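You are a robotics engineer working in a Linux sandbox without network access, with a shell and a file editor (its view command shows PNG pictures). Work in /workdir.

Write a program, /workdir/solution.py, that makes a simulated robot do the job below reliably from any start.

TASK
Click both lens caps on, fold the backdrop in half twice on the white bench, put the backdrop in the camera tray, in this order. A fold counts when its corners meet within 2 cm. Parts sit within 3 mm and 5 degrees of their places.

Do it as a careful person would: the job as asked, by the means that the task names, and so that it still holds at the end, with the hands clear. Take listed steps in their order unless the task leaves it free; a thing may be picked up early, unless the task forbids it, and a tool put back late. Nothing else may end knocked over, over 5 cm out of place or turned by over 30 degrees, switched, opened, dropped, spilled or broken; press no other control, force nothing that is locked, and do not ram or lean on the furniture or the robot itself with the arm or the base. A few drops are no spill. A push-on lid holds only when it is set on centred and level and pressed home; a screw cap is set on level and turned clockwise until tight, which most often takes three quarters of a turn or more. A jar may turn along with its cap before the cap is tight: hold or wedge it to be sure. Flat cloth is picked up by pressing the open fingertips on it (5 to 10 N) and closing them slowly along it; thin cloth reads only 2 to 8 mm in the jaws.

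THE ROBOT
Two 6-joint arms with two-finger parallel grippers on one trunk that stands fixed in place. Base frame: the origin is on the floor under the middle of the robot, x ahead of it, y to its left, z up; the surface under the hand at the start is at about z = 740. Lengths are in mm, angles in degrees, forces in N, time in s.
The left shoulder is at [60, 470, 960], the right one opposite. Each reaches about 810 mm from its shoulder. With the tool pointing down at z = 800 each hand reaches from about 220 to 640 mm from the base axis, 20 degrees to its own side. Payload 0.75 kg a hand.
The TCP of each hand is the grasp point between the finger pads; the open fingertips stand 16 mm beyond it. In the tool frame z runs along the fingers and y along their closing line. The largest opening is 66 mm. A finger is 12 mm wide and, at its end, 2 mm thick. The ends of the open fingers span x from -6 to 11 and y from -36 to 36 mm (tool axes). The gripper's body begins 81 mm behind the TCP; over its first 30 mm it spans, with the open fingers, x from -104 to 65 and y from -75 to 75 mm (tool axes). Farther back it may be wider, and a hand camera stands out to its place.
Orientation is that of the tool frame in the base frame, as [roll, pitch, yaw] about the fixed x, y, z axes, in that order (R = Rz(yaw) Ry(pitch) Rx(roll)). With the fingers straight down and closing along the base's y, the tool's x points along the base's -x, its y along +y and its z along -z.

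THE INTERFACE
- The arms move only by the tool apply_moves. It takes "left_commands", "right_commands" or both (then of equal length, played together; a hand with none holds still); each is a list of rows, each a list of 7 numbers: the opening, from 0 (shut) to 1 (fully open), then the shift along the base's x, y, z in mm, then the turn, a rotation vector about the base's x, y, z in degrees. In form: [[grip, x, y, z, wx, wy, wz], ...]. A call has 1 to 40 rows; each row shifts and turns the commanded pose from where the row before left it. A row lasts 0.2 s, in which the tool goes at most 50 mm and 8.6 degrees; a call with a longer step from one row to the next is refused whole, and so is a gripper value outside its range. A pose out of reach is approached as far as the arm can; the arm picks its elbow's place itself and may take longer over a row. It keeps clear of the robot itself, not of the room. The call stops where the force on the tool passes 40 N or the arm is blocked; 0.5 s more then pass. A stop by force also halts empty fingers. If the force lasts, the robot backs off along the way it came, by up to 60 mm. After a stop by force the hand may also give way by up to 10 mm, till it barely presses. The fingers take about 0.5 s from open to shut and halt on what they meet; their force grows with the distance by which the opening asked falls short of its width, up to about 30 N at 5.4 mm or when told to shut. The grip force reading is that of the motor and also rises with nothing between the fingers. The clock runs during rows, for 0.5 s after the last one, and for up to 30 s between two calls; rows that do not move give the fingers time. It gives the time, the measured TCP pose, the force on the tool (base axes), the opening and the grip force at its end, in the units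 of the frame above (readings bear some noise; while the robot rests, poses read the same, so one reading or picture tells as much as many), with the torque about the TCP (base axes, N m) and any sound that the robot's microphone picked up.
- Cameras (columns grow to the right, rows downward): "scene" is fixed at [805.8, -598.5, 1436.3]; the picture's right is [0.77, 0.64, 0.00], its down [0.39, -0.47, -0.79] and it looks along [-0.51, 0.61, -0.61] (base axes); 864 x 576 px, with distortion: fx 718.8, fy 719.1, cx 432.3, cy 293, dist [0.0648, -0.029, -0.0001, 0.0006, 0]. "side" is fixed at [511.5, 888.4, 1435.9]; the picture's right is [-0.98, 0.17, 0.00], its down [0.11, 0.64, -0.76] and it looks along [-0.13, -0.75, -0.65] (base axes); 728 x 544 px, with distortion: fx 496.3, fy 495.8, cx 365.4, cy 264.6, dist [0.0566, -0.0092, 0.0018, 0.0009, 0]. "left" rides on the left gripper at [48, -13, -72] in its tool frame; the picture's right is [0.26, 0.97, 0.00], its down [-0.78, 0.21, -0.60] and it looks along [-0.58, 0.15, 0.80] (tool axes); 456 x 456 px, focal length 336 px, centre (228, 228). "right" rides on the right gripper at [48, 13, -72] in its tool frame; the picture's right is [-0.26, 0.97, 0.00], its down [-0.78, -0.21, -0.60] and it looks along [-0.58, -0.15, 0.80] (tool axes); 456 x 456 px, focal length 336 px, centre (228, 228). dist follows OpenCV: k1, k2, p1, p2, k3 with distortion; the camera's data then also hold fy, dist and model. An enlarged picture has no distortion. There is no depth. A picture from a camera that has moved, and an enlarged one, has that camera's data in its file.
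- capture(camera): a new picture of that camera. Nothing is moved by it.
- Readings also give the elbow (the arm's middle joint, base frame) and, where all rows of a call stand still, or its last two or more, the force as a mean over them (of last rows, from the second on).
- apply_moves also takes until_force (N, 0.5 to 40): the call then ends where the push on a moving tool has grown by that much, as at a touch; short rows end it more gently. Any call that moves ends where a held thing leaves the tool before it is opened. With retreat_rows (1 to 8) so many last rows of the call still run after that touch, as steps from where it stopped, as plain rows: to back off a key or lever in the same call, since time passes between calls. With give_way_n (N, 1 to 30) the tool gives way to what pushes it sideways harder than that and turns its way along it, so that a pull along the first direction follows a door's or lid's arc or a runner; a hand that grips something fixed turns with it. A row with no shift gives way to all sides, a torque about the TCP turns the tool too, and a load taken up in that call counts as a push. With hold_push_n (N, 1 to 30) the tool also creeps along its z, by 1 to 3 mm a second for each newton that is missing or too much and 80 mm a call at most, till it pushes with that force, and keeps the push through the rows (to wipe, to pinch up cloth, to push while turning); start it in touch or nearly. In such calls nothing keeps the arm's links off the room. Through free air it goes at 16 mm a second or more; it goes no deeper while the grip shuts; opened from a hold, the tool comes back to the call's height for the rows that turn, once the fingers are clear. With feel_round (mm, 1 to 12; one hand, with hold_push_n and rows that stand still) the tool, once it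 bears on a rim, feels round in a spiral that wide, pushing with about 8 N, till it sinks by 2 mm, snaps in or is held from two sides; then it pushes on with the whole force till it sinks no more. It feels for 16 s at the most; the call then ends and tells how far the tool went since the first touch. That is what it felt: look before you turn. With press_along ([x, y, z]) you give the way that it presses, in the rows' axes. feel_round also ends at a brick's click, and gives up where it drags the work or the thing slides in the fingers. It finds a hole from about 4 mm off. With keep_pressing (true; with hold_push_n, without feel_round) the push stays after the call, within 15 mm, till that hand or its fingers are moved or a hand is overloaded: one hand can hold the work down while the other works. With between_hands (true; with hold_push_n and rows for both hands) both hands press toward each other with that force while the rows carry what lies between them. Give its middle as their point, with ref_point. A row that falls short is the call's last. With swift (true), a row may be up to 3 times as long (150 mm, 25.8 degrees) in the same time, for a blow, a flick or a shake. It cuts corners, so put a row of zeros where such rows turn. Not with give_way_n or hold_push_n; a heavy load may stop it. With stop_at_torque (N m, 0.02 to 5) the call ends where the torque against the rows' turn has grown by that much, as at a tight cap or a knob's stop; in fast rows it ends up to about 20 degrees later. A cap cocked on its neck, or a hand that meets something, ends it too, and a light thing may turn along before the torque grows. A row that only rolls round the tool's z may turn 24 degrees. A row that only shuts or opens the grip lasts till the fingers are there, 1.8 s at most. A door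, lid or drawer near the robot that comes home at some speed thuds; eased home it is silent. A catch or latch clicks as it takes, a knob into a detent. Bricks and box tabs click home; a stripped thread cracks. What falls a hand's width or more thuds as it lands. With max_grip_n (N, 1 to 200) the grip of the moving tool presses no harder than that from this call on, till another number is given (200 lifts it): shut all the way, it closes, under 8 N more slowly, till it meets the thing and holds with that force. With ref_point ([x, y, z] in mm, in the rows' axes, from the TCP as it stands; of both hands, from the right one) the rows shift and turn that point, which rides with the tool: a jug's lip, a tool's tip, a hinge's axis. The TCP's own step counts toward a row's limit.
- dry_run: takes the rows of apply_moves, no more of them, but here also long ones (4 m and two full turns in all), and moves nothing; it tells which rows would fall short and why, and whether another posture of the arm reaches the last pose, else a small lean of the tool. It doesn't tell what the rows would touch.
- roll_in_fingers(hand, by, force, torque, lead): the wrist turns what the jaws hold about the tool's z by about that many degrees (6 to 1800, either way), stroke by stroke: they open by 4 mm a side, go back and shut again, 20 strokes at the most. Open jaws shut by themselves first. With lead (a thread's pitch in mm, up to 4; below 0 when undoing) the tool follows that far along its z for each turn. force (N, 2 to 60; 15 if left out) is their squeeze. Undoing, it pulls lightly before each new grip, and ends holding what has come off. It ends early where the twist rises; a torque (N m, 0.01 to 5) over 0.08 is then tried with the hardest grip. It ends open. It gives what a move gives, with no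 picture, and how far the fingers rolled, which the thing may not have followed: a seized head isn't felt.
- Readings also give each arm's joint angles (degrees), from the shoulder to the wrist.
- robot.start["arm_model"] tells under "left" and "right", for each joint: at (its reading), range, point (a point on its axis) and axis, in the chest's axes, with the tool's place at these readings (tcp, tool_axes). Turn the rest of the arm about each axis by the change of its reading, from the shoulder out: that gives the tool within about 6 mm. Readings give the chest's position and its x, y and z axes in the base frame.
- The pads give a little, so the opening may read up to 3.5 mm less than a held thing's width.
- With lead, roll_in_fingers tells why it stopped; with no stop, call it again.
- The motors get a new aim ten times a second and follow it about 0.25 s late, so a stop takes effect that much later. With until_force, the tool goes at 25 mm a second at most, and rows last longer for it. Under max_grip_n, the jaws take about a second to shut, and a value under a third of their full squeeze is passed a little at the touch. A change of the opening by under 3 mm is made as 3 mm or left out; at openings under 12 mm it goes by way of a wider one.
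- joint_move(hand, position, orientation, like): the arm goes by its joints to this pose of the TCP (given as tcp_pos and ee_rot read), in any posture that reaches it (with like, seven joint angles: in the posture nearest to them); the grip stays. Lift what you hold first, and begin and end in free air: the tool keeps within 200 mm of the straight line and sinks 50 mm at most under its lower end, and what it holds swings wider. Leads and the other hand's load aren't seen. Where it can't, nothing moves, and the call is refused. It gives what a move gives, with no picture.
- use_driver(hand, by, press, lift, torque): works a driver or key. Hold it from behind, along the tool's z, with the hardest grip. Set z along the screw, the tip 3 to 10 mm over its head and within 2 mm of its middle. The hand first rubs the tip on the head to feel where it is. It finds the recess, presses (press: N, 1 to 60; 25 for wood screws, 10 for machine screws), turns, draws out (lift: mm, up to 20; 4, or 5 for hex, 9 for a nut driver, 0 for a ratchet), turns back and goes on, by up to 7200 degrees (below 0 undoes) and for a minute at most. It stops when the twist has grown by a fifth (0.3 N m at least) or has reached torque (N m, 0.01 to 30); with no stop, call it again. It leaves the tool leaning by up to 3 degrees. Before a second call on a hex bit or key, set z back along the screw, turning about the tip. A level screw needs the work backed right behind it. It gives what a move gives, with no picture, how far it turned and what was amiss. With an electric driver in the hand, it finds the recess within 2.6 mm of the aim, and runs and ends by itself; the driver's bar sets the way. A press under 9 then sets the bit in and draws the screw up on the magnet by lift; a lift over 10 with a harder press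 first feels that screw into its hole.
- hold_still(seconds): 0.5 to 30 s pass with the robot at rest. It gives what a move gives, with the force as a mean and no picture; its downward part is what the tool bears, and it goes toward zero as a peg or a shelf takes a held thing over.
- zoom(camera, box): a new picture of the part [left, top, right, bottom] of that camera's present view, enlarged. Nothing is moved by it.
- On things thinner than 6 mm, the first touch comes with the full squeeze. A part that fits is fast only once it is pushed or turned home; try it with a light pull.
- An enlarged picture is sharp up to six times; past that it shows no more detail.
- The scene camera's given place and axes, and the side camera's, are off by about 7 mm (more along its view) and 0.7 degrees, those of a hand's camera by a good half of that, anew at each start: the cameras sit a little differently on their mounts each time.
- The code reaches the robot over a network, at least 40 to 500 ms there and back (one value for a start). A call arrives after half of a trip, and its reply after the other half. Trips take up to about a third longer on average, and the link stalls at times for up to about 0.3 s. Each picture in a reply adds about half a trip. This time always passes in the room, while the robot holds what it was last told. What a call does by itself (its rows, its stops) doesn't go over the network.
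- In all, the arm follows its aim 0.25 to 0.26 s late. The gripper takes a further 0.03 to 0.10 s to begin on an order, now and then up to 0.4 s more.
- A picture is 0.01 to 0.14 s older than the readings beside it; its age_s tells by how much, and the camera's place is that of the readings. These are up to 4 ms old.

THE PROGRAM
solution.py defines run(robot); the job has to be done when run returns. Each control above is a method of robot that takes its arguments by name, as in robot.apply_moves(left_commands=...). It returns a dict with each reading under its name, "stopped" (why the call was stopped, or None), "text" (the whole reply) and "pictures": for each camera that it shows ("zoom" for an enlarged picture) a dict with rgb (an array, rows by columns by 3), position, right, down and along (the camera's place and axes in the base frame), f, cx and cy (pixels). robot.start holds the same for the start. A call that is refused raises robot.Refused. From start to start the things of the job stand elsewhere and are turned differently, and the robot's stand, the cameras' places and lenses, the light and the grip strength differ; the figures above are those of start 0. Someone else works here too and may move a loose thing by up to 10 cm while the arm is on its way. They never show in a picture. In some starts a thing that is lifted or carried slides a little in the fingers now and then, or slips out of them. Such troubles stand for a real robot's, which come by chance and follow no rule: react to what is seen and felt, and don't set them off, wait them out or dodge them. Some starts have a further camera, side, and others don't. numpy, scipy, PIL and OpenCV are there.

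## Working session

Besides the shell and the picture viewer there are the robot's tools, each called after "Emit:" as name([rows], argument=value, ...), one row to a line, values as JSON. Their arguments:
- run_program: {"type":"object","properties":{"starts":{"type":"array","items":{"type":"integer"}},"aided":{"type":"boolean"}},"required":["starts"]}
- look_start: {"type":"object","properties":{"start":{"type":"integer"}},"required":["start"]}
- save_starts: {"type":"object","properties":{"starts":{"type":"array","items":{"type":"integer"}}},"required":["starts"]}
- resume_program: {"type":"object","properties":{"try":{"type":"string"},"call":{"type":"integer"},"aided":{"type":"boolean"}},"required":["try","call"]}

Start 0 reads:
t: 0.0
left_tcp_pos: [327.2, 136.0, 1011.1]
left_ee_rot: [179.3, -0.5, 179.9]
left_force: [0.0, 0.0, -0.3]
left_moment: [0.02, -0.04, -0.02]
left_width: 66.1
left_grasp_force: 0.0
left_joint angles: [51.3, 14.3, 0.0, 80.5, 0.0, 86.0, 51.2]
left_elbow: [141.9, 367.0, 1235.9]
right_tcp_pos: [369.2, -196.5, 1016.4]
right_ee_rot: [-179.5, -0.4, -180.0]
right_force: [0.3, -0.6, -0.3]
right_moment: [-0.02, -0.05, 0.06]
right_width: 66.1
right_grasp_force: 0.0
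right_joint angles: [41.5, 11.1, 0.0, 84.0, 0.0, 85.6, 41.4]
right_elbow: [147.0, -392.9, 1243.1]
chest position: [-0.0, -0.0, 960.1]
chest axes: [[1.0, 0.0, 0.0], [0.0, 1.0, 0.0], [0.0, 0.0, 1.0]]
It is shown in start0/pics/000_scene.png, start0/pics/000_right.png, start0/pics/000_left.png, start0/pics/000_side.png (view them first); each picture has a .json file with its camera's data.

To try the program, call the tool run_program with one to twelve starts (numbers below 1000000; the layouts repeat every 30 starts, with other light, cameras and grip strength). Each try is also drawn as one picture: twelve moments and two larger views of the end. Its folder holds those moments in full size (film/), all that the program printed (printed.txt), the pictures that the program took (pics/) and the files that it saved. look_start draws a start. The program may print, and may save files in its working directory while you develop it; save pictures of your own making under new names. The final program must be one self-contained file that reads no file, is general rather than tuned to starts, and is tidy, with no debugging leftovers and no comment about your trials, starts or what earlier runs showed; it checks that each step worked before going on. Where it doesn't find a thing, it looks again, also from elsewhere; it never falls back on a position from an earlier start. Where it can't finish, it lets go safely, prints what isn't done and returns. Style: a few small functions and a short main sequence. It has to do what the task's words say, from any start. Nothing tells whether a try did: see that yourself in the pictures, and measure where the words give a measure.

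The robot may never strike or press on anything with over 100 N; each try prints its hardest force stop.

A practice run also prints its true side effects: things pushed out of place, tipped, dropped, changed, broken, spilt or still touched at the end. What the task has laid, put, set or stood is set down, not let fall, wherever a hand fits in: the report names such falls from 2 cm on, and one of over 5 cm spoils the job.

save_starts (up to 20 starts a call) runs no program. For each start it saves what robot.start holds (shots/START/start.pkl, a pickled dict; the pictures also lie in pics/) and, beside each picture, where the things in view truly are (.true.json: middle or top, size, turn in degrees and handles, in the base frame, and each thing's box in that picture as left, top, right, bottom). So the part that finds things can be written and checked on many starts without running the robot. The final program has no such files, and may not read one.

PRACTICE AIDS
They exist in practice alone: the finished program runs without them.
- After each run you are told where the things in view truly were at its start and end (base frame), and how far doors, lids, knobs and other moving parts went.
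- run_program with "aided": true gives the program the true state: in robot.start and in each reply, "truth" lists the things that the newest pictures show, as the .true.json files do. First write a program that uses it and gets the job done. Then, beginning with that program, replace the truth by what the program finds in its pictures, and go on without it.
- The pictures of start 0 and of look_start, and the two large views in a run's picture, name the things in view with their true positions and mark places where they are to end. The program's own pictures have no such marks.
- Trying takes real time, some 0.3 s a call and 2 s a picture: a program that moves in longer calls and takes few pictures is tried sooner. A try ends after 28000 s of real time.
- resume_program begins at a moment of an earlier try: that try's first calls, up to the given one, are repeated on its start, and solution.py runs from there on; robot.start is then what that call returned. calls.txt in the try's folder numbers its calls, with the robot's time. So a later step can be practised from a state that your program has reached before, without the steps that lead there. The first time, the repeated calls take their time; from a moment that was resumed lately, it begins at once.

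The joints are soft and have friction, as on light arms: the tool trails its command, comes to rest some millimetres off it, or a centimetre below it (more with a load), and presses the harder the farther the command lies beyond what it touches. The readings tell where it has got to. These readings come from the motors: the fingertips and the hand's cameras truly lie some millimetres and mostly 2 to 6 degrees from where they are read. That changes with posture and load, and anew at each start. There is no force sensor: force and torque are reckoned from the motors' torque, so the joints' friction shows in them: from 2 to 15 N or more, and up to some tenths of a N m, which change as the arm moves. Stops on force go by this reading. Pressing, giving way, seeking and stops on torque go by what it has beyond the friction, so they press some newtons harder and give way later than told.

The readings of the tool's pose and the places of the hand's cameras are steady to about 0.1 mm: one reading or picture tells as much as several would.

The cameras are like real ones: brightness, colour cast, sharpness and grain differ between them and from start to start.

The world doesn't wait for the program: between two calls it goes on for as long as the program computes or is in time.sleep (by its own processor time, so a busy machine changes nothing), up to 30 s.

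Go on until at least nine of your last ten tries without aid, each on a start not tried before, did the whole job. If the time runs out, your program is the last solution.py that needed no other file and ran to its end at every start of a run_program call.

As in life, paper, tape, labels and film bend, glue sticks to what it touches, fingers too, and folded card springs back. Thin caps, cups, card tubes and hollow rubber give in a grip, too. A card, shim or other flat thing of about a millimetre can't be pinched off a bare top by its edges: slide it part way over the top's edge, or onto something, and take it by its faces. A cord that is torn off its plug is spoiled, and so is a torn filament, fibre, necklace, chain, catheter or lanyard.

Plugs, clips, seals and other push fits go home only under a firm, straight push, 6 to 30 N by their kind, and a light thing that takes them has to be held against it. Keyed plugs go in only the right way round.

```bash
cd /workdir; ls -laR . | head -50; cat start0/pics/*.json; nproc; free -g; python3 -V; pip list 2>/dev/null
```

```text
.:
total 16
drwxr-xr-x  4 agent agent 4096 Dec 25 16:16 .
drwxr-xr-x 22 root  root  4096 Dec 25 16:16 ..
drwxr-xr-x  2 agent agent 4096 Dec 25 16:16 pics
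drwxr-xr-x  3 agent agent 4096 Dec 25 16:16 start0

./pics:
total 8
drwxr-xr-x 2 agent agent 4096 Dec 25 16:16 .
drwxr-xr-x 4 agent agent 4096 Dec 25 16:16 ..

./start0:
total 12
drwxr-xr-x 3 agent agent 4096 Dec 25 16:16 .
drwxr-xr-x 4 agent agent 4096 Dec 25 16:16 ..
drwxr-xr-x 2 agent agent 4096 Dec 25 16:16 pics

./start0/pics:
total 1796
drwxr-xr-x 2 agent agent   4096 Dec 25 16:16 .
drwxr-xr-x 3 agent agent   4096 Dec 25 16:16 ..
-rw-r--r-- 1 agent agent    195 Jan  1  1970 000_left.json
-rw-r--r-- 1 agent agent 282235 Jan  1  1970 000_left.png
-rw-r--r-- 1 agent agent    199 Jan  1  1970 000_right.json
-rw-r--r-- 1 agent agent 230889 Jan  1  1970 000_right.png
-rw-r--r-- 1 agent agent    270 Jan  1  1970 000_scene.json
-rw-r--r-- 1 agent agent 747816 Jan  1  1970 000_scene.png
-rw-r--r-- 1 agent agent    274 Jan  1  1970 000_side.json
-rw-r--r-- 1 agent agent 546896 Jan  1  1970 000_side.png
{"position": [279.8, 123.0, 1083.6], "right": [-0.2555, 0.9668, 0.0131], "down": [0.7803, 0.1982, 0.5932], "along": [0.5708, 0.1618, -0.805], "f": 336.1, "cx": 228.0, "cy": 228.0, "age_s": 0.054}{"position": [321.8, -183.5, 1088.3], "right": [0.2552, 0.9669, -0.0098], "down": [0.7802, -0.1999, 0.5928], "along": [0.5711, -0.1589, -0.8054], "f": 336.1, "cx": 228.0, "cy": 228.0, "age_s": 0.034}{"position": [805.8, -598.5, 1436.3], "right": [0.7651, 0.644, 0.0], "down": [0.3932, -0.4671, -0.792], "along": [-0.51, 0.6059, -0.6105], "f": 718.8, "cx": 432.3, "cy": 293.0, "fy": 719.1, "dist": [0.0648, -0.029, -0.0001, 0.0006, 0], "model": "radial", "age_s": 0.042}{"position": [511.5, 888.4, 1435.9], "right": [-0.9846, 0.1748, 0.0], "down": [0.1139, 0.6412, -0.7589], "along": [-0.1327, -0.7472, -0.6512], "f": 496.3, "cx": 365.4, "cy": 264.6, "fy": 495.8, "dist": [0.0566, -0.0092, 0.0018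, 0.0009, 0], "model": "radial", "age_s": 0.028}2
               total        used        free      shared  buff/cache   available
Mem:               3           0           3           0           0           3
Swap:              0           0           0
Python 3.13.15
```

View /workdir/start0/pics/000_scene.png

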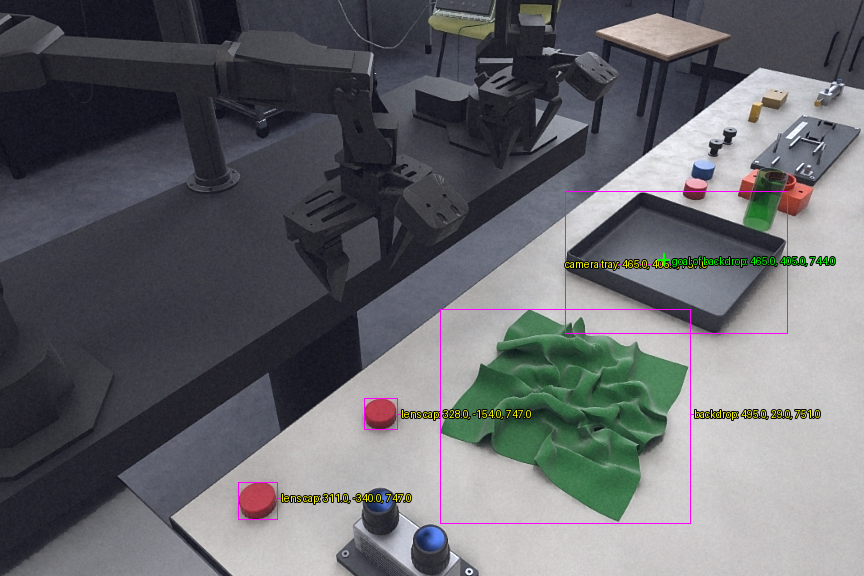

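View /workdir/start0/pics/000_side.png

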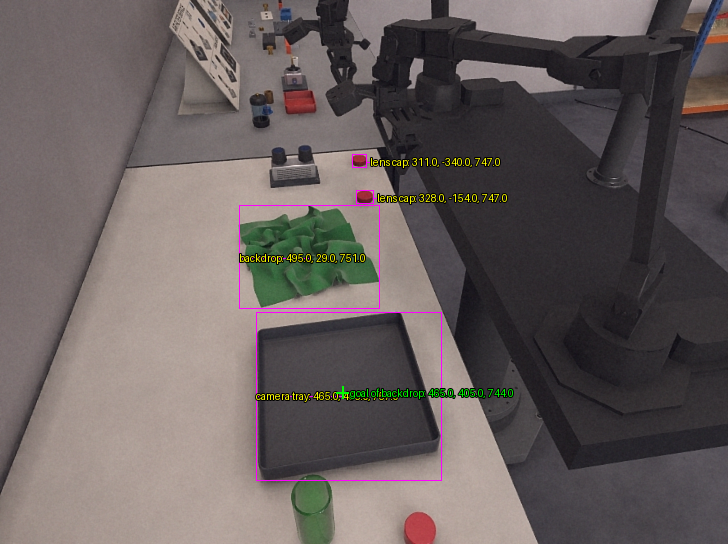

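View /workdir/start0/pics/000_left.png

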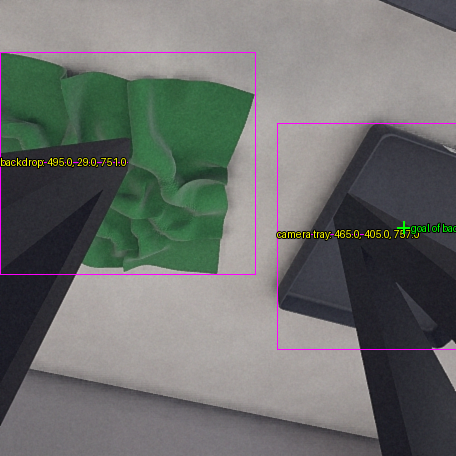

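View /workdir/start0/pics/000_right.png

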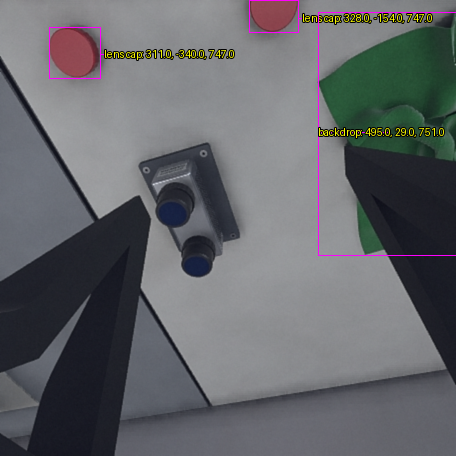

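Emit:
save_starts(starts=[0,1,2,3,4,5,6,7,8,9,10,11,12,13,14,15,16,17,18,19])

```text
shots/0: start.pkl, pics/000_scene.true.json, pics/000_right.true.json, pics/000_left.true.json, pics/000_side.true.json
shots/1: start.pkl, pics/000_scene.true.json, pics/000_right.true.json, pics/000_left.true.json, pics/000_side.true.json
shots/2: start.pkl, pics/000_scene.true.json, pics/000_right.true.json, pics/000_left.true.json, pics/000_side.true.json
shots/3: start.pkl, pics/000_scene.true.json, pics/000_right.true.json, pics/000_left.true.json, pics/000_side.true.json
shots/4: start.pkl, pics/000_scene.true.json, pics/000_right.true.json, pics/000_left.true.json, pics/000_side.true.json
shots/5: start.pkl, pics/000_scene.true.json, pics/000_right.true.json, pics/000_left.true.json, pics/000_side.true.json
shots/6: start.pkl, pics/000_scene.true.json, pics/000_right.true.json, pics/000_left.true.json, pics/000_side.true.json
shots/7: start.pkl, pics/000_scene.true.json, pics/000_right.true.json, pics/000_left.true.json, pics/000_side.true.json
shots/8: start.pkl, pics/000_scene.true.json, pics/000_right.true.json, pics/000_left.true.json, pics/000_side.true.json
shots/9: start.pkl, pics/000_scene.true.json, pics/000_right.true.json, pics/000_left.true.json, pics/000_side.true.json
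shots/10: start.pkl, pics/000_scene.true.json, pics/000_right.true.json, pics/000_left.true.json, pics/000_side.true.json
shots/11: start.pkl, pics/000_scene.true.json, pics/000_right.true.json, pics/000_left.true.json, pics/000_side.true.json
shots/12: start.pkl, pics/000_scene.true.json, pics/000_right.true.json, pics/000_left.true.json, pics/000_side.true.json
shots/13: start.pkl, pics/000_scene.true.json, pics/000_right.true.json, pics/000_left.true.json, pics/000_side.true.json
shots/14: start.pkl, pics/000_scene.true.json, pics/000_right.true.json, pics/000_left.true.json, pics/000_side.true.json
shots/15: start.pkl, pics/000_scene.true.json, pics/000_right.true.json, pics/000_left.true.json, pics/000_side.true.json
shots/16: start.pkl, pics/000_scene.true.json, pics/000_right.true.json, pics/000_left.true.json, pics/000_side.true.json
shots/17: start.pkl, pics/000_scene.true.json, pics/000_right.true.json, pics/000_left.true.json, pics/000_side.true.json
shots/18: start.pkl, pics/000_scene.true.json, pics/000_right.true.json, pics/000_left.true.json, pics/000_side.true.json
shots/19: start.pkl, pics/000_scene.true.json, pics/000_right.true.json, pics/000_left.true.json, pics/000_side.true.json
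```

```bash
cd /workdir; ls shots/0 shots/0/pics pics; for f in shots/0/pics/*.true.json; do echo $f; cat $f; echo; done; python3 -c "
import pickle
s=pickle.load(open('shots/0/start.pkl','rb'))
for k,v in s.items():
    if k=='pictures':
        for c,p in v.items(): print(c,{a:(b.shape if a=='rgb' else b) for a,b in p.items()})
    else: print(k,':',v)
"; python3 -c "import cv2,scipy,numpy;print(cv2.__version__,scipy.__version__,numpy.__version__)"; python3 -c "import matplotlib"; python3 -c "import mujoco"; which gcc g++ cc
```

```text
pics:

shots/0:
pics
start.pkl

shots/0/pics:
000_left.json
000_left.png
000_left.true.json
000_right.json
000_right.png
000_right.true.json
000_scene.json
000_scene.png
000_scene.true.json
000_side.json
000_side.png
000_side.true.json
shots/0/pics/000_left.true.json
{"time_s": 0.0, "things": [{"name": "lens cap", "centre": [328.0, -154.0, 747.0], "size": [41.0, 41.0, 15.0], "yaw": -96.0, "tilt": 0, "foot_top_z": [740.0, 755.0]}, {"name": "lens cap", "centre": [311.0, -340.0, 747.0], "size": [41.0, 41.0, 15.0], "yaw": -103.0, "tilt": 0, "foot_top_z": [740.0, 755.0]}, {"name": "backdrop", "centre": [495.0, 29.0, 751.0], "corners": [[592.0, 188.0, 741.0], [350.0, 154.0, 741.0], [403.0, -125.0, 741.0], [639.0, -96.0, 741.0]], "top_z": 785.0, "own_corners": [[350.0, 154.0, 741.0], [403.0, -125.0, 741.0], [639.0, -96.0, 741.0], [592.0, 188.0, 741.0]], "lies_open": 0.53, "box": [0, 52, 255, 274]}, {"name": "white bench", "top": [595.0, 470.0, 740.0], "size": [1750.0, 680.0], "yaw": -90.0}, {"name": "backdrop tray", "top": [465.0, 405.0, 744.0], "size": [254.0, 254.0], "yaw": -90.0}, {"name": "camera tray", "centre": [465.0, 405.0, 757.0], "size": [260.0, 260.0, 35.0], "yaw": -90.0, "tilt": 0, "foot_top_z": [740.0, 775.0], "box": [277, 123,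 456, 349]}]}
shots/0/pics/000_right.true.json
{"time_s": 0.0, "things": [{"name": "lens cap", "centre": [328.0, -154.0, 747.0], "size": [41.0, 41.0, 15.0], "yaw": -96.0, "tilt": 0, "foot_top_z": [740.0, 755.0], "box": [249, 0, 298, 32]}, {"name": "lens cap", "centre": [311.0, -340.0, 747.0], "size": [41.0, 41.0, 15.0], "yaw": -103.0, "tilt": 0, "foot_top_z": [740.0, 755.0], "box": [49, 27, 100, 78]}, {"name": "backdrop", "centre": [495.0, 29.0, 751.0], "corners": [[592.0, 188.0, 741.0], [350.0, 154.0, 741.0], [403.0, -125.0, 741.0], [639.0, -96.0, 741.0]], "top_z": 785.0, "own_corners": [[350.0, 154.0, 741.0], [403.0, -125.0, 741.0], [639.0, -96.0, 741.0], [592.0, 188.0, 741.0]], "lies_open": 0.53, "box": [318, 12, 456, 255]}, {"name": "white bench", "top": [595.0, 470.0, 740.0], "size": [1750.0, 680.0], "yaw": -90.0}, {"name": "backdrop tray", "top": [465.0, 405.0, 744.0], "size": [254.0, 254.0], "yaw": -90.0}, {"name": "camera tray", "centre": [465.0, 405.0, 757.0], "size": [260.0, 260.0, 35.0], "yaw": -90.0, "tilt": 0, "foot_top_z": [740.0, 775.0]}]}
shots/0/pics/000_scene.true.json
{"time_s": 0.0, "things": [{"name": "lens cap", "centre": [328.0, -154.0, 747.0], "size": [41.0, 41.0, 15.0], "yaw": -96.0, "tilt": 0, "foot_top_z": [740.0, 755.0], "box": [364, 398, 397, 429]}, {"name": "lens cap", "centre": [311.0, -340.0, 747.0], "size": [41.0, 41.0, 15.0], "yaw": -103.0, "tilt": 0, "foot_top_z": [740.0, 755.0], "box": [238, 482, 277, 519]}, {"name": "backdrop", "centre": [495.0, 29.0, 751.0], "corners": [[592.0, 188.0, 741.0], [350.0, 154.0, 741.0], [403.0, -125.0, 741.0], [639.0, -96.0, 741.0]], "top_z": 785.0, "own_corners": [[350.0, 154.0, 741.0], [403.0, -125.0, 741.0], [639.0, -96.0, 741.0], [592.0, 188.0, 741.0]], "lies_open": 0.53, "box": [440, 309, 690, 523]},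 {"name": "white bench", "top": [595.0, 470.0, 740.0], "size": [1750.0, 680.0], "yaw": -90.0}, {"name": "backdrop tray", "top": [465.0, 405.0, 744.0], "size": [254.0, 254.0], "yaw": -90.0}, {"name": "camera tray", "centre": [465.0, 405.0, 757.0], "size": [260.0, 260.0, 35.0], "yaw": -90.0, "tilt": 0, "foot_top_z": [740.0, 775.0], "box": [565, 191, 787, 333]}]}
shots/0/pics/000_side.true.json
{"time_s": 0.0, "things": [{"name": "lens cap", "centre": [328.0, -154.0, 747.0], "size": [41.0, 41.0, 15.0], "yaw": -96.0, "tilt": 0, "foot_top_z": [740.0, 755.0], "box": [356, 190, 373, 203]}, {"name": "lens cap", "centre": [311.0, -340.0, 747.0], "size": [41.0, 41.0, 15.0], "yaw": -103.0, "tilt": 0, "foot_top_z": [740.0, 755.0], "box": [352, 154, 366, 167]}, {"name": "backdrop", "centre": [495.0, 29.0, 751.0], "corners": [[592.0, 188.0, 741.0], [350.0, 154.0, 741.0], [403.0, -125.0, 741.0], [639.0, -96.0, 741.0]], "top_z": 785.0, "own_corners": [[350.0, 154.0, 741.0], [403.0, -125.0, 741.0], [639.0, -96.0, 741.0], [592.0, 188.0, 741.0]], "lies_open": 0.53, "box": [239, 205, 379, 308]}, {"name": "white bench", "top": [595.0, 470.0, 740.0], "size": [1750.0, 680.0], "yaw": -90.0}, {"name": "backdrop tray", "top": [465.0, 405.0, 744.0], "size": [254.0, 254.0], "yaw": -90.0}, {"name": "camera tray", "centre": [465.0, 405.0, 757.0], "size": [260.0, 260.0, 35.0], "yaw": -90.0, "tilt": 0, "foot_top_z": [740.0, 775.0], "box": [256, 312, 441, 480]}]}
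stopped : None
text : t: 0.0
left_tcp_pos: [327.2, 136.0, 1011.1]
left_ee_rot: [179.3, -0.5, 179.9]
left_force: [0.0, 0.0, -0.3]
left_moment: [0.02, -0.04, -0.02]
left_width: 66.1
left_grasp_force: 0.0
left_joint angles: [51.3, 14.3, 0.0, 80.5, 0.0, 86.0, 51.2]
left_elbow: [141.9, 367.0, 1235.9]
right_tcp_pos: [369.2, -196.5, 1016.4]
right_ee_rot: [-179.5, -0.4, -180.0]
right_force: [0.3, -0.6, -0.3]
right_moment: [-0.02, -0.05, 0.06]
right_width: 66.1
right_grasp_force: 0.0
right_joint angles: [41.5, 11.1, 0.0, 84.0, 0.0, 85.6, 41.4]
right_elbow: [147.0, -392.9, 1243.1]
chest position: [-0.0, -0.0, 960.1]
chest axes: [[1.0, 0.0, 0.0], [0.0, 1.0, 0.0], [0.0, 0.0, 1.0]]
t : 0.0
left_tcp_pos : [327.2, 136.0, 1011.1]
left_ee_rot : [179.3, -0.5, 179.9]
left_force : [0.0, 0.0, -0.3]
left_moment : [0.02, -0.04, -0.02]
left_width : 66.1
left_grasp_force : 0.0
left_joint angles : [51.3, 14.3, 0.0, 80.5, 0.0, 86.0, 51.2]
left_elbow : [141.9, 367.0, 1235.9]
right_tcp_pos : [369.2, -196.5, 1016.4]
right_ee_rot : [-179.5, -0.4, -180.0]
right_force : [0.3, -0.6, -0.3]
right_moment : [-0.02, -0.05, 0.06]
right_width : 66.1
right_grasp_force : 0.0
right_joint angles : [41.5, 11.1, 0.0, 84.0, 0.0, 85.6, 41.4]
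right_elbow : [147.0, -392.9, 1243.1]
chest position : [-0.0, -0.0, 960.1]
chest axes : [[1.0, 0.0, 0.0], [0.0, 1.0, 0.0], [0.0, 0.0, 1.0]]
scene {'position': array([ 805.8, -598.5, 1436.3]), 'right': array([0.7651, 0.644 , 0.    ]), 'down': array([ 0.3932, -0.4671, -0.792 ]), 'along': array([-0.51  ,  0.6059, -0.6105]), 'f': 718.8, 'cx': 432.3, 'cy': 293.0, 'fy': 719.1, 'dist': array([ 0.0648, -0.029 , -0.0001,  0.0006,  0.    ]), 'model': 'radial', 'age_s': 0.042, 'rgb': (576, 864, 3)}
right {'position': array([ 321.8, -183.5, 1088.3]), 'right': array([ 0.2552,  0.9669, -0.0098]), 'down': array([ 0.7802, -0.1999,  0.5928]), 'along': array([ 0.5711, -0.1589, -0.8054]), 'f': 336.1, 'cx': 228.0, 'cy': 228.0, 'age_s': 0.034, 'rgb': (456, 456, 3)}
left {'position': array([ 279.8,  123. , 1083.6]), 'right': array([-0.2555,  0.9668,  0.0131]), 'down': array([0.7803, 0.1982, 0.5932]), 'along': array([ 0.5708,  0.1618, -0.805 ]), 'f': 336.1, 'cx': 228.0, 'cy': 228.0, 'age_s': 0.054, 'rgb': (456, 456, 3)}
side {'position': array([ 511.5,  888.4, 1435.9]), 'right': array([-0.9846,  0.1748,  0.    ]), 'down': array([ 0.1139,  0.6412, -0.7589]), 'along': array([-0.1327, -0.7472, -0.6512]), 'f': 496.3, 'cx': 365.4, 'cy': 264.6, 'fy': 495.8, 'dist': array([ 0.0566, -0.0092,  0.0018,  0.0009,  0.    ]), 'model': 'radial', 'age_s': 0.028, 'rgb': (544, 728, 3)}
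arm_model : {'left': {'at': [51.35, 14.3, 0.0, 80.53, -0.02, 86.03, 51.24], 'range': [[-175.0, 175.0], [-104.0, 70.0], [0.0, 0.0], [2.0, 178.0], [-175.0, 175.0], [-105.0, 126.0], [-175.0, 175.0]], 'point': [[60.0, 470.0, -48.0], [60.0, 470.0, 0.0], [60.0, 470.0, 0.0], [142.3, 367.1, 276.0], [266.8, 211.4, 259.1], [329.1, 133.6, 250.7], [328.1, 134.9, 146.0]], 'axis': [[0.0, 0.0, -1.0], [0.7809, 0.6246, 0.0], [0.0, 0.0, 0.0], [0.7809, 0.6246, 0.0], [-0.6224, 0.7781, 0.0843], [0.7809, 0.6246, 0.0004], [0.0091, -0.012, 0.9999]], 'slides': [False, False, False, False, False, False, False], 'tcp': [327.3, 136.0, 51.0], 'tool_axes': [[-1.0, 0.001, 0.0083], [0.0011, 0.9999, 0.012], [-0.0083, 0.012, -0.9999]]}, 'right': {'at': [41.49, 11.12, 0.0, 83.99, -0.02, 85.55, 41.41], 'range': [[-175.0, 175.0], [-104.0, 70.0], [0.0, 0.0], [2.0, 178.0], [-175.0, 175.0], [-105.0, 126.0], [-175.0, 175.0]], 'point': [[60.0, -470.0, -48.1], [60.0, -470.0, 0.0], [60.0, -470.0, 0.0], [147.1, -393.0, 282.9], [296.3, -261.0, 265.1], [371.0, -195.0, 256.2], [370.1, -195.8, 151.4]], 'axis': [[0.0, 0.0, 1.0], [-0.6625, 0.7491, 0.0], [0.0, 0.0, 0.0], [-0.6625, 0.7491, 0.0], [0.7461, 0.6598, -0.0891], [-0.6625, 0.7491, -0.0003], [-0.0085, -0.0079, -0.9999]], 'slides': [False, False, False, False, False, False, False], 'tcp': [369.3, -196.6, 56.4], 'tool_axes': [[-1.0, -0.0006, 0.0077], [-0.0007, 1.0, -0.0079], [-0.0077, -0.0079, -0.9999]]}}
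4.12.0 1.16.1 2.3.5Traceback (most recent call last):
  File "<string>", line 1, in <module>
    import matplotlib
ModuleNotFoundError: No module named 'matplotlib'
which: no gcc in (/usr/local/sbin:/usr/local/bin:/usr/sbin:/usr/bin:/sbin:/bin)
which: no g++ in (/usr/local/sbin:/usr/local/bin:/usr/sbin:/usr/bin:/sbin:/bin)
which: no cc in (/usr/local/sbin:/usr/local/bin:/usr/sbin:/usr/bin:/sbin:/bin)
```

Emit:
save_starts(starts=[20,21,22,23,24,25,26,27,28,29])

```text
shots/20: start.pkl, pics/000_scene.true.json, pics/000_right.true.json, pics/000_left.true.json, pics/000_side.true.json
shots/21: start.pkl, pics/000_scene.true.json, pics/000_right.true.json, pics/000_left.true.json, pics/000_side.true.json
shots/22: start.pkl, pics/000_scene.true.json, pics/000_right.true.json, pics/000_left.true.json, pics/000_side.true.json
shots/23: start.pkl, pics/000_scene.true.json, pics/000_right.true.json, pics/000_left.true.json, pics/000_side.true.json
shots/24: start.pkl, pics/000_scene.true.json, pics/000_right.true.json, pics/000_left.true.json, pics/000_side.true.json
shots/25: start.pkl, pics/000_scene.true.json, pics/000_right.true.json, pics/000_left.true.json, pics/000_side.true.json
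shots/26: start.pkl, pics/000_scene.true.json, pics/000_right.true.json, pics/000_left.true.json, pics/000_side.true.json
shots/27: start.pkl, pics/000_scene.true.json, pics/000_right.true.json, pics/000_left.true.json, pics/000_side.true.json
shots/28: start.pkl, pics/000_scene.true.json, pics/000_right.true.json, pics/000_left.true.json, pics/000_side.true.json
shots/29: start.pkl, pics/000_scene.true.json, pics/000_right.true.json, pics/000_left.true.json, pics/000_side.true.json
```

```bash
cd /workdir; mkdir -p dev; cat > dev/mont.py <<'E'
import pickle,json,cv2,numpy as np,glob
def load(i): return pickle.load(open(f'/workdir/shots/{i}/start.pkl','rb'))
for cam in ['scene']:
  for k in range(0,30,6):
    ims=[]
    for i in range(k,k+6):
        s=load(i); im=s['pictures'][cam]['rgb'][:,:,::-1].copy()
        im=cv2.resize(im,(768,512),interpolation=cv2.INTER_AREA)
        cv2.putText(im,str(i),(5,30),0,1,(0,255,255),2); ims.append(im)
    cv2.imwrite(f'dev/m_{cam}_{k}.png',np.vstack([np.hstack(ims[j:j+2]) for j in (0,2,4)]))
for i in range(30):
    s=load(i); t=json.load(open(f'shots/{i}/pics/000_scene.true.json'))
    print(i,list(s['pictures']),s['pictures']['scene']['position'],s['pictures']['scene']['rgb'].shape,s['chest position'],s['left_tcp_pos'],s['right_tcp_pos'])
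    for th in t['things']:
        if th['name']=='backdrop tray': continue
        print('    ',th['name'],th.get('centre',th.get('top')),th.get('size'),th.get('yaw'),th.get('own_corners',''),th.get('lies_open',''),th.get('top_z',''))
E
python3 dev/mont.py
```

```text
0 ['scene', 'right', 'left', 'side'] [ 805.8 -598.5 1436.3] (576, 864, 3) [-0.0, -0.0, 960.1] [327.2, 136.0, 1011.1] [369.2, -196.5, 1016.4]
     lens cap [328.0, -154.0, 747.0] [41.0, 41.0, 15.0] -96.0   
     lens cap [311.0, -340.0, 747.0] [41.0, 41.0, 15.0] -103.0   
     backdrop [495.0, 29.0, 751.0] None None [[350.0, 154.0, 741.0], [403.0, -125.0, 741.0], [639.0, -96.0, 741.0], [592.0, 188.0, 741.0]] 0.53 785.0
     white bench [595.0, 470.0, 740.0] [1750.0, 680.0] -90.0   
     camera tray [465.0, 405.0, 757.0] [260.0, 260.0, 35.0] -90.0   
1 ['scene', 'right', 'left', 'side'] [ 561.4  884.7 1428.9] (576, 864, 3) [-0.1, -0.1, 960.2] [271.6, 103.1, 1070.8] [320.4, -150.2, 1037.3]
     lens cap [291.0, -140.0, 747.0] [41.0, 41.0, 15.0] -85.0   
     lens cap [406.0, -206.0, 747.0] [41.0, 41.0, 15.0] -119.0   
     backdrop [495.0, 29.0, 751.0] None None [[350.0, 154.0, 741.0], [403.0, -125.0, 741.0], [639.0, -96.0, 741.0], [592.0, 188.0, 741.0]] 0.53 785.0
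     white bench [595.0, 470.0, 740.0] [1750.0, 680.0] -90.0   
2 ['scene', 'right', 'left', 'side'] [ 814.8 -531.8 1485. ] (576, 864, 3) [-0.0, -0.1, 960.1] [327.7, 134.9, 1017.9] [362.8, -208.4, 1052.4]
     lens cap [368.0, -241.0, 747.0] [41.0, 41.0, 15.0] -97.0   
     lens cap [296.0, -319.0, 747.0] [41.0, 41.0, 15.0] -55.0   
     backdrop [495.0, 29.0, 751.0] None None [[350.0, 154.0, 741.0], [403.0, -125.0, 741.0], [639.0, -96.0, 741.0], [592.0, 188.0, 741.0]] 0.53 785.0
     white bench [595.0, 470.0, 740.0] [1750.0, 680.0] -90.0   
     camera tray [465.0, 405.0, 757.0] [260.0, 260.0, 35.0] -90.0   
3 ['scene', 'right', 'left', 'side'] [ 617.3 -608.4 1519.7] (576, 864, 3) [-0.1, -0.1, 960.0] [267.3, 112.3, 1092.0] [325.2, -140.3, 1017.0]
     lens cap [406.0, -155.0, 747.0] [41.0, 41.0, 15.0] -75.0   
     lens cap [300.0, -248.0, 747.0] [41.0, 41.0, 15.0] -113.0   
     backdrop [495.0, 29.0, 751.0] None None [[350.0, 154.0, 741.0], [403.0, -125.0, 741.0], [639.0, -96.0, 741.0], [592.0, 188.0, 741.0]] 0.53 785.0
     white bench [595.0, 470.0, 740.0] [1750.0, 680.0] -90.0   
4 ['scene', 'right', 'left', 'side'] [-255.6 -373.5 1542.9] (576, 864, 3) [0.2, 0.1, 960.1] [340.3, 99.9, 1032.7] [383.3, -247.5, 1038.1]
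     lens cap [350.0, -252.0, 747.0] [41.0, 41.0, 15.0] -69.0   
     lens cap [290.0, -349.0, 747.0] [41.0, 41.0, 15.0] -94.0   
     backdrop [495.0, 29.0, 751.0] None None [[350.0, 154.0, 741.0], [403.0, -125.0, 741.0], [639.0, -96.0, 741.0], [592.0, 188.0, 741.0]] 0.53 785.0
     white bench [595.0, 470.0, 740.0] [1750.0, 680.0] -90.0   
     camera tray [465.0, 405.0, 757.0] [260.0, 260.0, 35.0] -90.0   
5 ['scene', 'right', 'left', 'side'] [  812.1 -1031.2  2105.8] (576, 864, 3) [-0.1, -0.1, 960.0] [330.4, 128.3, 1033.0] [313.8, -164.6, 1054.2]
     lens cap [324.0, -154.0, 747.0] [41.0, 41.0, 15.0] -76.0   
     lens cap [325.0, -229.0, 747.0] [41.0, 41.0, 15.0] -124.0   
     backdrop [495.0, 29.0, 751.0] None None [[350.0, 154.0, 741.0], [403.0, -125.0, 741.0], [639.0, -96.0, 741.0], [592.0, 188.0, 741.0]] 0.53 785.0
     white bench [595.0, 470.0, 740.0] [1750.0, 680.0] -90.0   
     camera tray [465.0, 405.0, 757.0] [260.0, 260.0, 35.0] -90.0   
6 ['scene', 'right', 'left', 'side'] [ 640.5 -659.3 1419. ] (576, 864, 3) [0.0, -0.0, 959.9] [384.2, 166.0, 987.0] [317.8, -156.4, 1066.5]
     lens cap [403.0, -166.0, 747.0] [41.0, 41.0, 15.0] -87.0   
     lens cap [341.0, -209.0, 747.0] [41.0, 41.0, 15.0] -88.0   
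     backdrop [495.0, 29.0, 751.0] None None [[350.0, 154.0, 741.0], [403.0, -125.0, 741.0], [639.0, -96.0, 741.0], [592.0, 188.0, 741.0]] 0.53 785.0
     white bench [595.0, 470.0, 740.0] [1750.0, 680.0] -90.0   
     camera tray [465.0, 405.0, 757.0] [260.0, 260.0, 35.0] -90.0   
7 ['scene', 'right', 'left', 'side'] [ 428.2 -690.4 1490.1] (576, 864, 3) [0.1, -0.2, 959.9] [340.3, 98.5, 986.9] [294.6, -197.2, 1109.3]
     lens cap [380.0, -228.0, 747.0] [41.0, 41.0, 15.0] -55.0   
     lens cap [288.0, -302.0, 747.0] [41.0, 41.0, 15.0] -90.0   
     backdrop [495.0, 29.0, 751.0] None None [[350.0, 154.0, 741.0], [403.0, -125.0, 741.0], [639.0, -96.0, 741.0], [592.0, 188.0, 741.0]] 0.53 785.0
     white bench [595.0, 470.0, 740.0] [1750.0, 680.0] -90.0   
     camera tray [465.0, 405.0, 757.0] [260.0, 260.0, 35.0] -90.0   
8 ['scene', 'right', 'left', 'side'] [ 555.4  872.  1452.8] (576, 864, 3) [-0.0, 0.2, 960.0] [265.9, 116.0, 1087.3] [353.3, -224.6, 1052.3]
     lens cap [495.0, -158.0, 747.0] [41.0, 41.0, 15.0] -106.0   
     lens cap [343.0, -307.0, 747.0] [41.0, 41.0, 15.0] -81.0   
     backdrop [495.0, 29.0, 751.0] None None [[350.0, 154.0, 741.0], [403.0, -125.0, 741.0], [639.0, -96.0, 741.0], [592.0, 188.0, 741.0]] 0.53 785.0
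     white bench [595.0, 470.0, 740.0] [1750.0, 680.0] -90.0   
9 ['scene', 'right', 'left', 'side'] [ 815.9 -685.1 1848.1] (576, 864, 3) [-0.1, -0.0, 960.2] [338.1, 105.1, 1008.6] [330.1, -128.6, 1033.8]
     lens cap [403.0, -171.0, 747.0] [41.0, 41.0, 15.0] -74.0   
     lens cap [357.0, -245.0, 747.0] [41.0, 41.0, 15.0] -126.0   
     backdrop [495.0, 29.0, 751.0] None None [[350.0, 154.0, 741.0], [403.0, -125.0, 741.0], [639.0, -96.0, 741.0], [592.0, 188.0, 741.0]] 0.53 785.0
     white bench [595.0, 470.0, 740.0] [1750.0, 680.0] -90.0   
     camera tray [465.0, 405.0, 757.0] [260.0, 260.0, 35.0] -90.0   
10 ['scene', 'right', 'left', 'side'] [ 810.1 -673.3 1935.1] (576, 864, 3) [-0.0, 0.0, 959.7] [346.9, 68.6, 1037.8] [313.7, -164.1, 1094.7]
     lens cap [332.0, -256.0, 747.0] [41.0, 41.0, 15.0] -95.0   
     lens cap [372.0, -370.0, 747.0] [41.0, 41.0, 15.0] -89.0   
     backdrop [495.0, 29.0, 751.0] None None [[350.0, 154.0, 741.0], [403.0, -125.0, 741.0], [639.0, -96.0, 741.0], [592.0, 188.0, 741.0]] 0.53 785.0
     white bench [595.0, 470.0, 740.0] [1750.0, 680.0] -90.0   
11 ['scene', 'right', 'left', 'side'] [ 727.2  763.8 1502.2] (576, 864, 3) [-0.1, -0.1, 959.8] [345.6, 76.7, 985.8] [369.0, -196.6, 1021.8]
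     lens cap [296.0, -153.0, 747.0] [41.0, 41.0, 15.0] -120.0   
     lens cap [358.0, -369.0, 747.0] [41.0, 41.0, 15.0] -100.0   
     backdrop [495.0, 29.0, 751.0] None None [[350.0, 154.0, 741.0], [403.0, -125.0, 741.0], [639.0, -96.0, 741.0], [592.0, 188.0, 741.0]] 0.53 785.0
     white bench [595.0, 470.0, 740.0] [1750.0, 680.0] -90.0   
     camera tray [465.0, 405.0, 757.0] [260.0, 260.0, 35.0] -90.0   
12 ['scene', 'right', 'left', 'side'] [ 586.7  907.8 1371.2] (576, 864, 3) [0.1, 0.0, 960.0] [333.0, 119.9, 987.4] [391.7, -245.1, 1016.2]
     lens cap [409.0, -167.0, 747.0] [41.0, 41.0, 15.0] -60.0   
     lens cap [326.0, -305.0, 747.0] [41.0, 41.0, 15.0] -85.0   
     backdrop [495.0, 29.0, 751.0] None None [[350.0, 154.0, 741.0], [403.0, -125.0, 741.0], [639.0, -96.0, 741.0], [592.0, 188.0, 741.0]] 0.53 785.0
     white bench [595.0, 470.0, 740.0] [1750.0, 680.0] -90.0   
     camera tray [465.0, 405.0, 757.0] [260.0, 260.0, 35.0] -90.0   
13 ['scene', 'right', 'left', 'side'] [ 682.8 -580.8 1507. ] (576, 864, 3) [0.0, 0.0, 960.1] [339.8, 99.5, 1009.8] [380.2, -230.9, 1033.3]
     lens cap [357.0, -236.0, 747.0] [41.0, 41.0, 15.0] -69.0   
     lens cap [336.0, -313.0, 747.0] [41.0, 41.0, 15.0] -108.0   
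     backdrop [495.0, 29.0, 751.0] None None [[350.0, 154.0, 741.0], [403.0, -125.0, 741.0], [639.0, -96.0, 741.0], [592.0, 188.0, 741.0]] 0.53 785.0
     white bench [595.0, 470.0, 740.0] [1750.0, 680.0] -90.0   
     camera tray [465.0, 405.0, 757.0] [260.0, 260.0, 35.0] -90.0   
14 ['scene', 'right', 'left', 'side'] [  346.2 -1098.8  1539.1] (576, 864, 3) [0.1, 0.1, 960.0] [283.6, 60.7, 1070.0] [306.4, -178.2, 1083.9]
     lens cap [351.0, -218.0, 747.0] [41.0, 41.0, 15.0] -53.0   
     lens cap [399.0, -361.0, 747.0] [41.0, 41.0, 15.0] -82.0   
     backdrop [495.0, 29.0, 751.0] None None [[350.0, 154.0, 741.0], [403.0, -125.0, 741.0], [639.0, -96.0, 741.0], [592.0, 188.0, 741.0]] 0.53 785.0
     white bench [595.0, 470.0, 740.0] [1750.0, 680.0] -90.0   
15 ['scene', 'right', 'left', 'side'] [ 502.1 -731.3 1381. ] (576, 864, 3) [0.1, 0.0, 960.0] [335.9, 110.8, 986.4] [309.4, -173.0, 1095.6]
     lens cap [468.0, -151.0, 747.0] [41.0, 41.0, 15.0] -68.0   
     lens cap [386.0, -282.0, 747.0] [41.0, 41.0, 15.0] -95.0   
     backdrop [495.0, 29.0, 751.0] None None [[350.0, 154.0, 741.0], [403.0, -125.0, 741.0], [639.0, -96.0, 741.0], [592.0, 188.0, 741.0]] 0.53 785.0
     white bench [595.0, 470.0, 740.0] [1750.0, 680.0] -90.0   
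     camera tray [465.0, 405.0, 757.0] [260.0, 260.0, 35.0] -90.0   
16 ['scene', 'right', 'left', 'side'] [ 748.8  802.6 1429.9] (576, 864, 3) [0.0, 0.0, 959.9] [342.7, 87.3, 986.4] [383.3, -165.6, 986.9]
     lens cap [360.0, -212.0, 747.0] [41.0, 41.0, 15.0] -50.0   
     lens cap [454.0, -191.0, 747.0] [41.0, 41.0, 15.0] -67.0   
     backdrop [495.0, 29.0, 751.0] None None [[350.0, 154.0, 741.0], [403.0, -125.0, 741.0], [639.0, -96.0, 741.0], [592.0, 188.0, 741.0]] 0.53 785.0
     white bench [595.0, 470.0, 740.0] [1750.0, 680.0] -90.0   
     camera tray [465.0, 405.0, 757.0] [260.0, 260.0, 35.0] -90.0   
17 ['scene', 'right', 'left', 'side'] [ 823.5  580.  1607. ] (576, 864, 3) [0.1, -0.1, 960.1] [345.9, 75.0, 986.2] [363.1, -207.7, 1034.2]
     lens cap [319.0, -245.0, 747.0] [41.0, 41.0, 15.0] -89.0   
     lens cap [333.0, -362.0, 747.0] [41.0, 41.0, 15.0] -90.0   
     backdrop [495.0, 29.0, 751.0] None None [[350.0, 154.0, 741.0], [403.0, -125.0, 741.0], [639.0, -96.0, 741.0], [592.0, 188.0, 741.0]] 0.53 785.0
     white bench [595.0, 470.0, 740.0] [1750.0, 680.0] -90.0   
     camera tray [465.0, 405.0, 757.0] [260.0, 260.0, 35.0] -90.0   
18 ['scene', 'right', 'left', 'side'] [ 824.4 -947.7 1641.4] (576, 864, 3) [0.1, 0.0, 959.9] [330.1, 128.7, 986.7] [420.1, -281.1, 1039.1]
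     lens cap [309.0, -250.0, 747.0] [41.0, 41.0, 15.0] -61.0   
     lens cap [469.0, -375.0, 747.0] [41.0, 41.0, 15.0] -87.0   
     backdrop [495.0, 29.0, 751.0] None None [[350.0, 154.0, 741.0], [403.0, -125.0, 741.0], [639.0, -96.0, 741.0], [592.0, 188.0, 741.0]] 0.53 785.0
     white bench [595.0, 470.0, 740.0] [1750.0, 680.0] -90.0   
     camera tray [465.0, 405.0, 757.0] [260.0, 260.0, 35.0] -90.0   
19 ['scene', 'right', 'left', 'side'] [ 452.2 -917.1 1733.7] (576, 864, 3) [-0.0, 0.1, 960.1] [338.7, 102.4, 986.6] [306.0, -177.6, 1084.6]
     lens cap [465.0, -185.0, 747.0] [41.0, 41.0, 15.0] -74.0   
     lens cap [373.0, -308.0, 747.0] [41.0, 41.0, 15.0] -118.0   
     backdrop [495.0, 29.0, 751.0] None None [[350.0, 154.0, 741.0], [403.0, -125.0, 741.0], [639.0, -96.0, 741.0], [592.0, 188.0, 741.0]] 0.53 785.0
     white bench [595.0, 470.0, 740.0] [1750.0, 680.0] -90.0   
     camera tray [465.0, 405.0, 757.0] [260.0, 260.0, 35.0] -90.0   
20 ['scene', 'right', 'left', 'side'] [ 714.1 -458.  1652.9] (576, 864, 3) [0.1, 0.0, 959.8] [273.5, 97.5, 1063.7] [306.3, -177.4, 1070.4]
     lens cap [294.0, -271.0, 747.0] [41.0, 41.0, 15.0] -56.0   
     lens cap [353.0, -358.0, 747.0] [41.0, 41.0, 15.0] -69.0   
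     backdrop [495.0, 29.0, 751.0] None None [[350.0, 154.0, 741.0], [403.0, -125.0, 741.0], [639.0, -96.0, 741.0], [592.0, 188.0, 741.0]] 0.53 785.0
     white bench [595.0, 470.0, 740.0] [1750.0, 680.0] -90.0   
21 ['scene', 'right', 'left', 'side'] [ 807.9  466.9 1677. ] (576, 864, 3) [-0.2, -0.2, 960.1] [343.9, 85.1, 1025.1] [361.3, -209.6, 1049.5]
     lens cap [489.0, -148.0, 747.0] [41.0, 41.0, 15.0] -97.0   
     lens cap [358.0, -327.0, 747.0] [41.0, 41.0, 15.0] -76.0   
     backdrop [495.0, 29.0, 751.0] None None [[350.0, 154.0, 741.0], [403.0, -125.0, 741.0], [639.0, -96.0, 741.0], [592.0, 188.0, 741.0]] 0.53 785.0
     white bench [595.0, 470.0, 740.0] [1750.0, 680.0] -90.0   
     camera tray [465.0, 405.0, 757.0] [260.0, 260.0, 35.0] -90.0   
22 ['scene', 'right', 'left', 'side'] [ 691.2 -609.4 1461.1] (576, 864, 3) [0.2, 0.0, 959.9] [333.5, 119.6, 986.7] [382.2, -169.8, 987.2]
     lens cap [366.0, -177.0, 747.0] [41.0, 41.0, 15.0] -69.0   
     lens cap [370.0, -307.0, 747.0] [41.0, 41.0, 15.0] -67.0   
     backdrop [495.0, 29.0, 751.0] None None [[350.0, 154.0, 741.0], [403.0, -125.0, 741.0], [639.0, -96.0, 741.0], [592.0, 188.0, 741.0]] 0.53 785.0
     white bench [595.0, 470.0, 740.0] [1750.0, 680.0] -90.0   
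     camera tray [465.0, 405.0, 757.0] [260.0, 260.0, 35.0] -90.0   
23 ['scene', 'right', 'left', 'side'] [ 742.5 -477.  1571.5] (576, 864, 3) [-0.1, -0.0, 960.0] [337.5, 109.5, 1052.0] [348.1, -232.4, 1064.1]
     lens cap [377.0, -188.0, 747.0] [41.0, 41.0, 15.0] -100.0   
     lens cap [295.0, -289.0, 747.0] [41.0, 41.0, 15.0] -64.0   
     backdrop [495.0, 29.0, 751.0] None None [[350.0, 154.0, 741.0], [403.0, -125.0, 741.0], [639.0, -96.0, 741.0], [592.0, 188.0, 741.0]] 0.53 785.0
     white bench [595.0, 470.0, 740.0] [1750.0, 680.0] -90.0   
     camera tray [465.0, 405.0, 757.0] [260.0, 260.0, 35.0] -90.0   
24 ['scene', 'right', 'left', 'side'] [ 798.8  495.8 1661.8] (576, 864, 3) [0.0, -0.1, 959.9] [336.4, 111.4, 986.8] [327.1, -135.8, 987.1]
     lens cap [410.0, -165.0, 747.0] [41.0, 41.0, 15.0] -57.0   
     lens cap [333.0, -223.0, 747.0] [41.0, 41.0, 15.0] -97.0   
     backdrop [495.0, 29.0, 751.0] None None [[350.0, 154.0, 741.0], [403.0, -125.0, 741.0], [639.0, -96.0, 741.0], [592.0, 188.0, 741.0]] 0.53 785.0
     white bench [595.0, 470.0, 740.0] [1750.0, 680.0] -90.0   
     camera tray [465.0, 405.0, 757.0] [260.0, 260.0, 35.0] -90.0   
25 ['scene', 'right', 'left', 'side'] [ 823.5 -478.4 1514.8] (576, 864, 3) [-0.1, -0.1, 959.9] [334.7, 117.4, 1032.0] [381.7, -169.4, 987.0]
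     lens cap [425.0, -196.0, 747.0] [41.0, 41.0, 15.0] -76.0   
     lens cap [329.0, -273.0, 747.0] [41.0, 41.0, 15.0] -108.0   
     backdrop [495.0, 29.0, 751.0] None None [[350.0, 154.0, 741.0], [403.0, -125.0, 741.0], [639.0, -96.0, 741.0], [592.0, 188.0, 741.0]] 0.53 785.0
     white bench [595.0, 470.0, 740.0] [1750.0, 680.0] -90.0   
     camera tray [465.0, 405.0, 757.0] [260.0, 260.0, 35.0] -90.0   
26 ['scene', 'right', 'left', 'side'] [ 516.4  813.4 1530.4] (576, 864, 3) [-0.2, 0.1, 960.1] [332.2, 123.0, 1009.9] [363.2, -208.1, 1034.8]
     lens cap [374.0, -193.0, 747.0] [41.0, 41.0, 15.0] -104.0   
     lens cap [318.0, -276.0, 747.0] [41.0, 41.0, 15.0] -72.0   
     backdrop [495.0, 29.0, 751.0] None None [[350.0, 154.0, 741.0], [403.0, -125.0, 741.0], [639.0, -96.0, 741.0], [592.0, 188.0, 741.0]] 0.53 785.0
     white bench [595.0, 470.0, 740.0] [1750.0, 680.0] -90.0   
     camera tray [465.0, 405.0, 757.0] [260.0, 260.0, 35.0] -90.0   
27 ['scene', 'right', 'left', 'side'] [ 374.8  737.3 1616.9] (576, 864, 3) [-0.0, -0.1, 960.1] [272.2, 99.5, 1065.4] [384.0, -224.9, 1031.3]
     lens cap [375.0, -175.0, 747.0] [41.0, 41.0, 15.0] -75.0   
     lens cap [371.0, -284.0, 747.0] [41.0, 41.0, 15.0] -104.0   
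     backdrop [495.0, 29.0, 751.0] None None [[350.0, 154.0, 741.0], [403.0, -125.0, 741.0], [639.0, -96.0, 741.0], [592.0, 188.0, 741.0]] 0.53 785.0
     white bench [595.0, 470.0, 740.0] [1750.0, 680.0] -90.0   
28 ['scene', 'right', 'left', 'side'] [ 337.9 -626.9 1535.9] (576, 864, 3) [0.1, 0.2, 959.8] [334.2, 117.3, 1024.1] [302.2, -184.7, 1085.3]
     lens cap [503.0, -205.0, 747.0] [41.0, 41.0, 15.0] -91.0   
     lens cap [356.0, -198.0, 747.0] [41.0, 41.0, 15.0] -123.0   
     backdrop [495.0, 29.0, 751.0] None None [[350.0, 154.0, 741.0], [403.0, -125.0, 741.0], [639.0, -96.0, 741.0], [592.0, 188.0, 741.0]] 0.53 785.0
     white bench [595.0, 470.0, 740.0] [1750.0, 680.0] -90.0   
     camera tray [465.0, 405.0, 757.0] [260.0, 260.0, 35.0] -90.0   
29 ['scene', 'right', 'left', 'side'] [ 775.3 -514.2 1540.4] (576, 864, 3) [0.1, 0.1, 960.0] [320.5, 151.2, 1019.6] [259.1, -130.7, 1104.4]
     lens cap [498.0, -178.0, 747.0] [41.0, 41.0, 15.0] -109.0   
     lens cap [300.0, -213.0, 747.0] [41.0, 41.0, 15.0] -57.0   
     backdrop [495.0, 29.0, 751.0] None None [[350.0, 154.0, 741.0], [403.0, -125.0, 741.0], [639.0, -96.0, 741.0], [592.0, 188.0, 741.0]] 0.53 785.0
     white bench [595.0, 470.0, 740.0] [1750.0, 680.0] -90.0   
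     camera tray [465.0, 405.0, 757.0] [260.0, 260.0, 35.0] -90.0   
```

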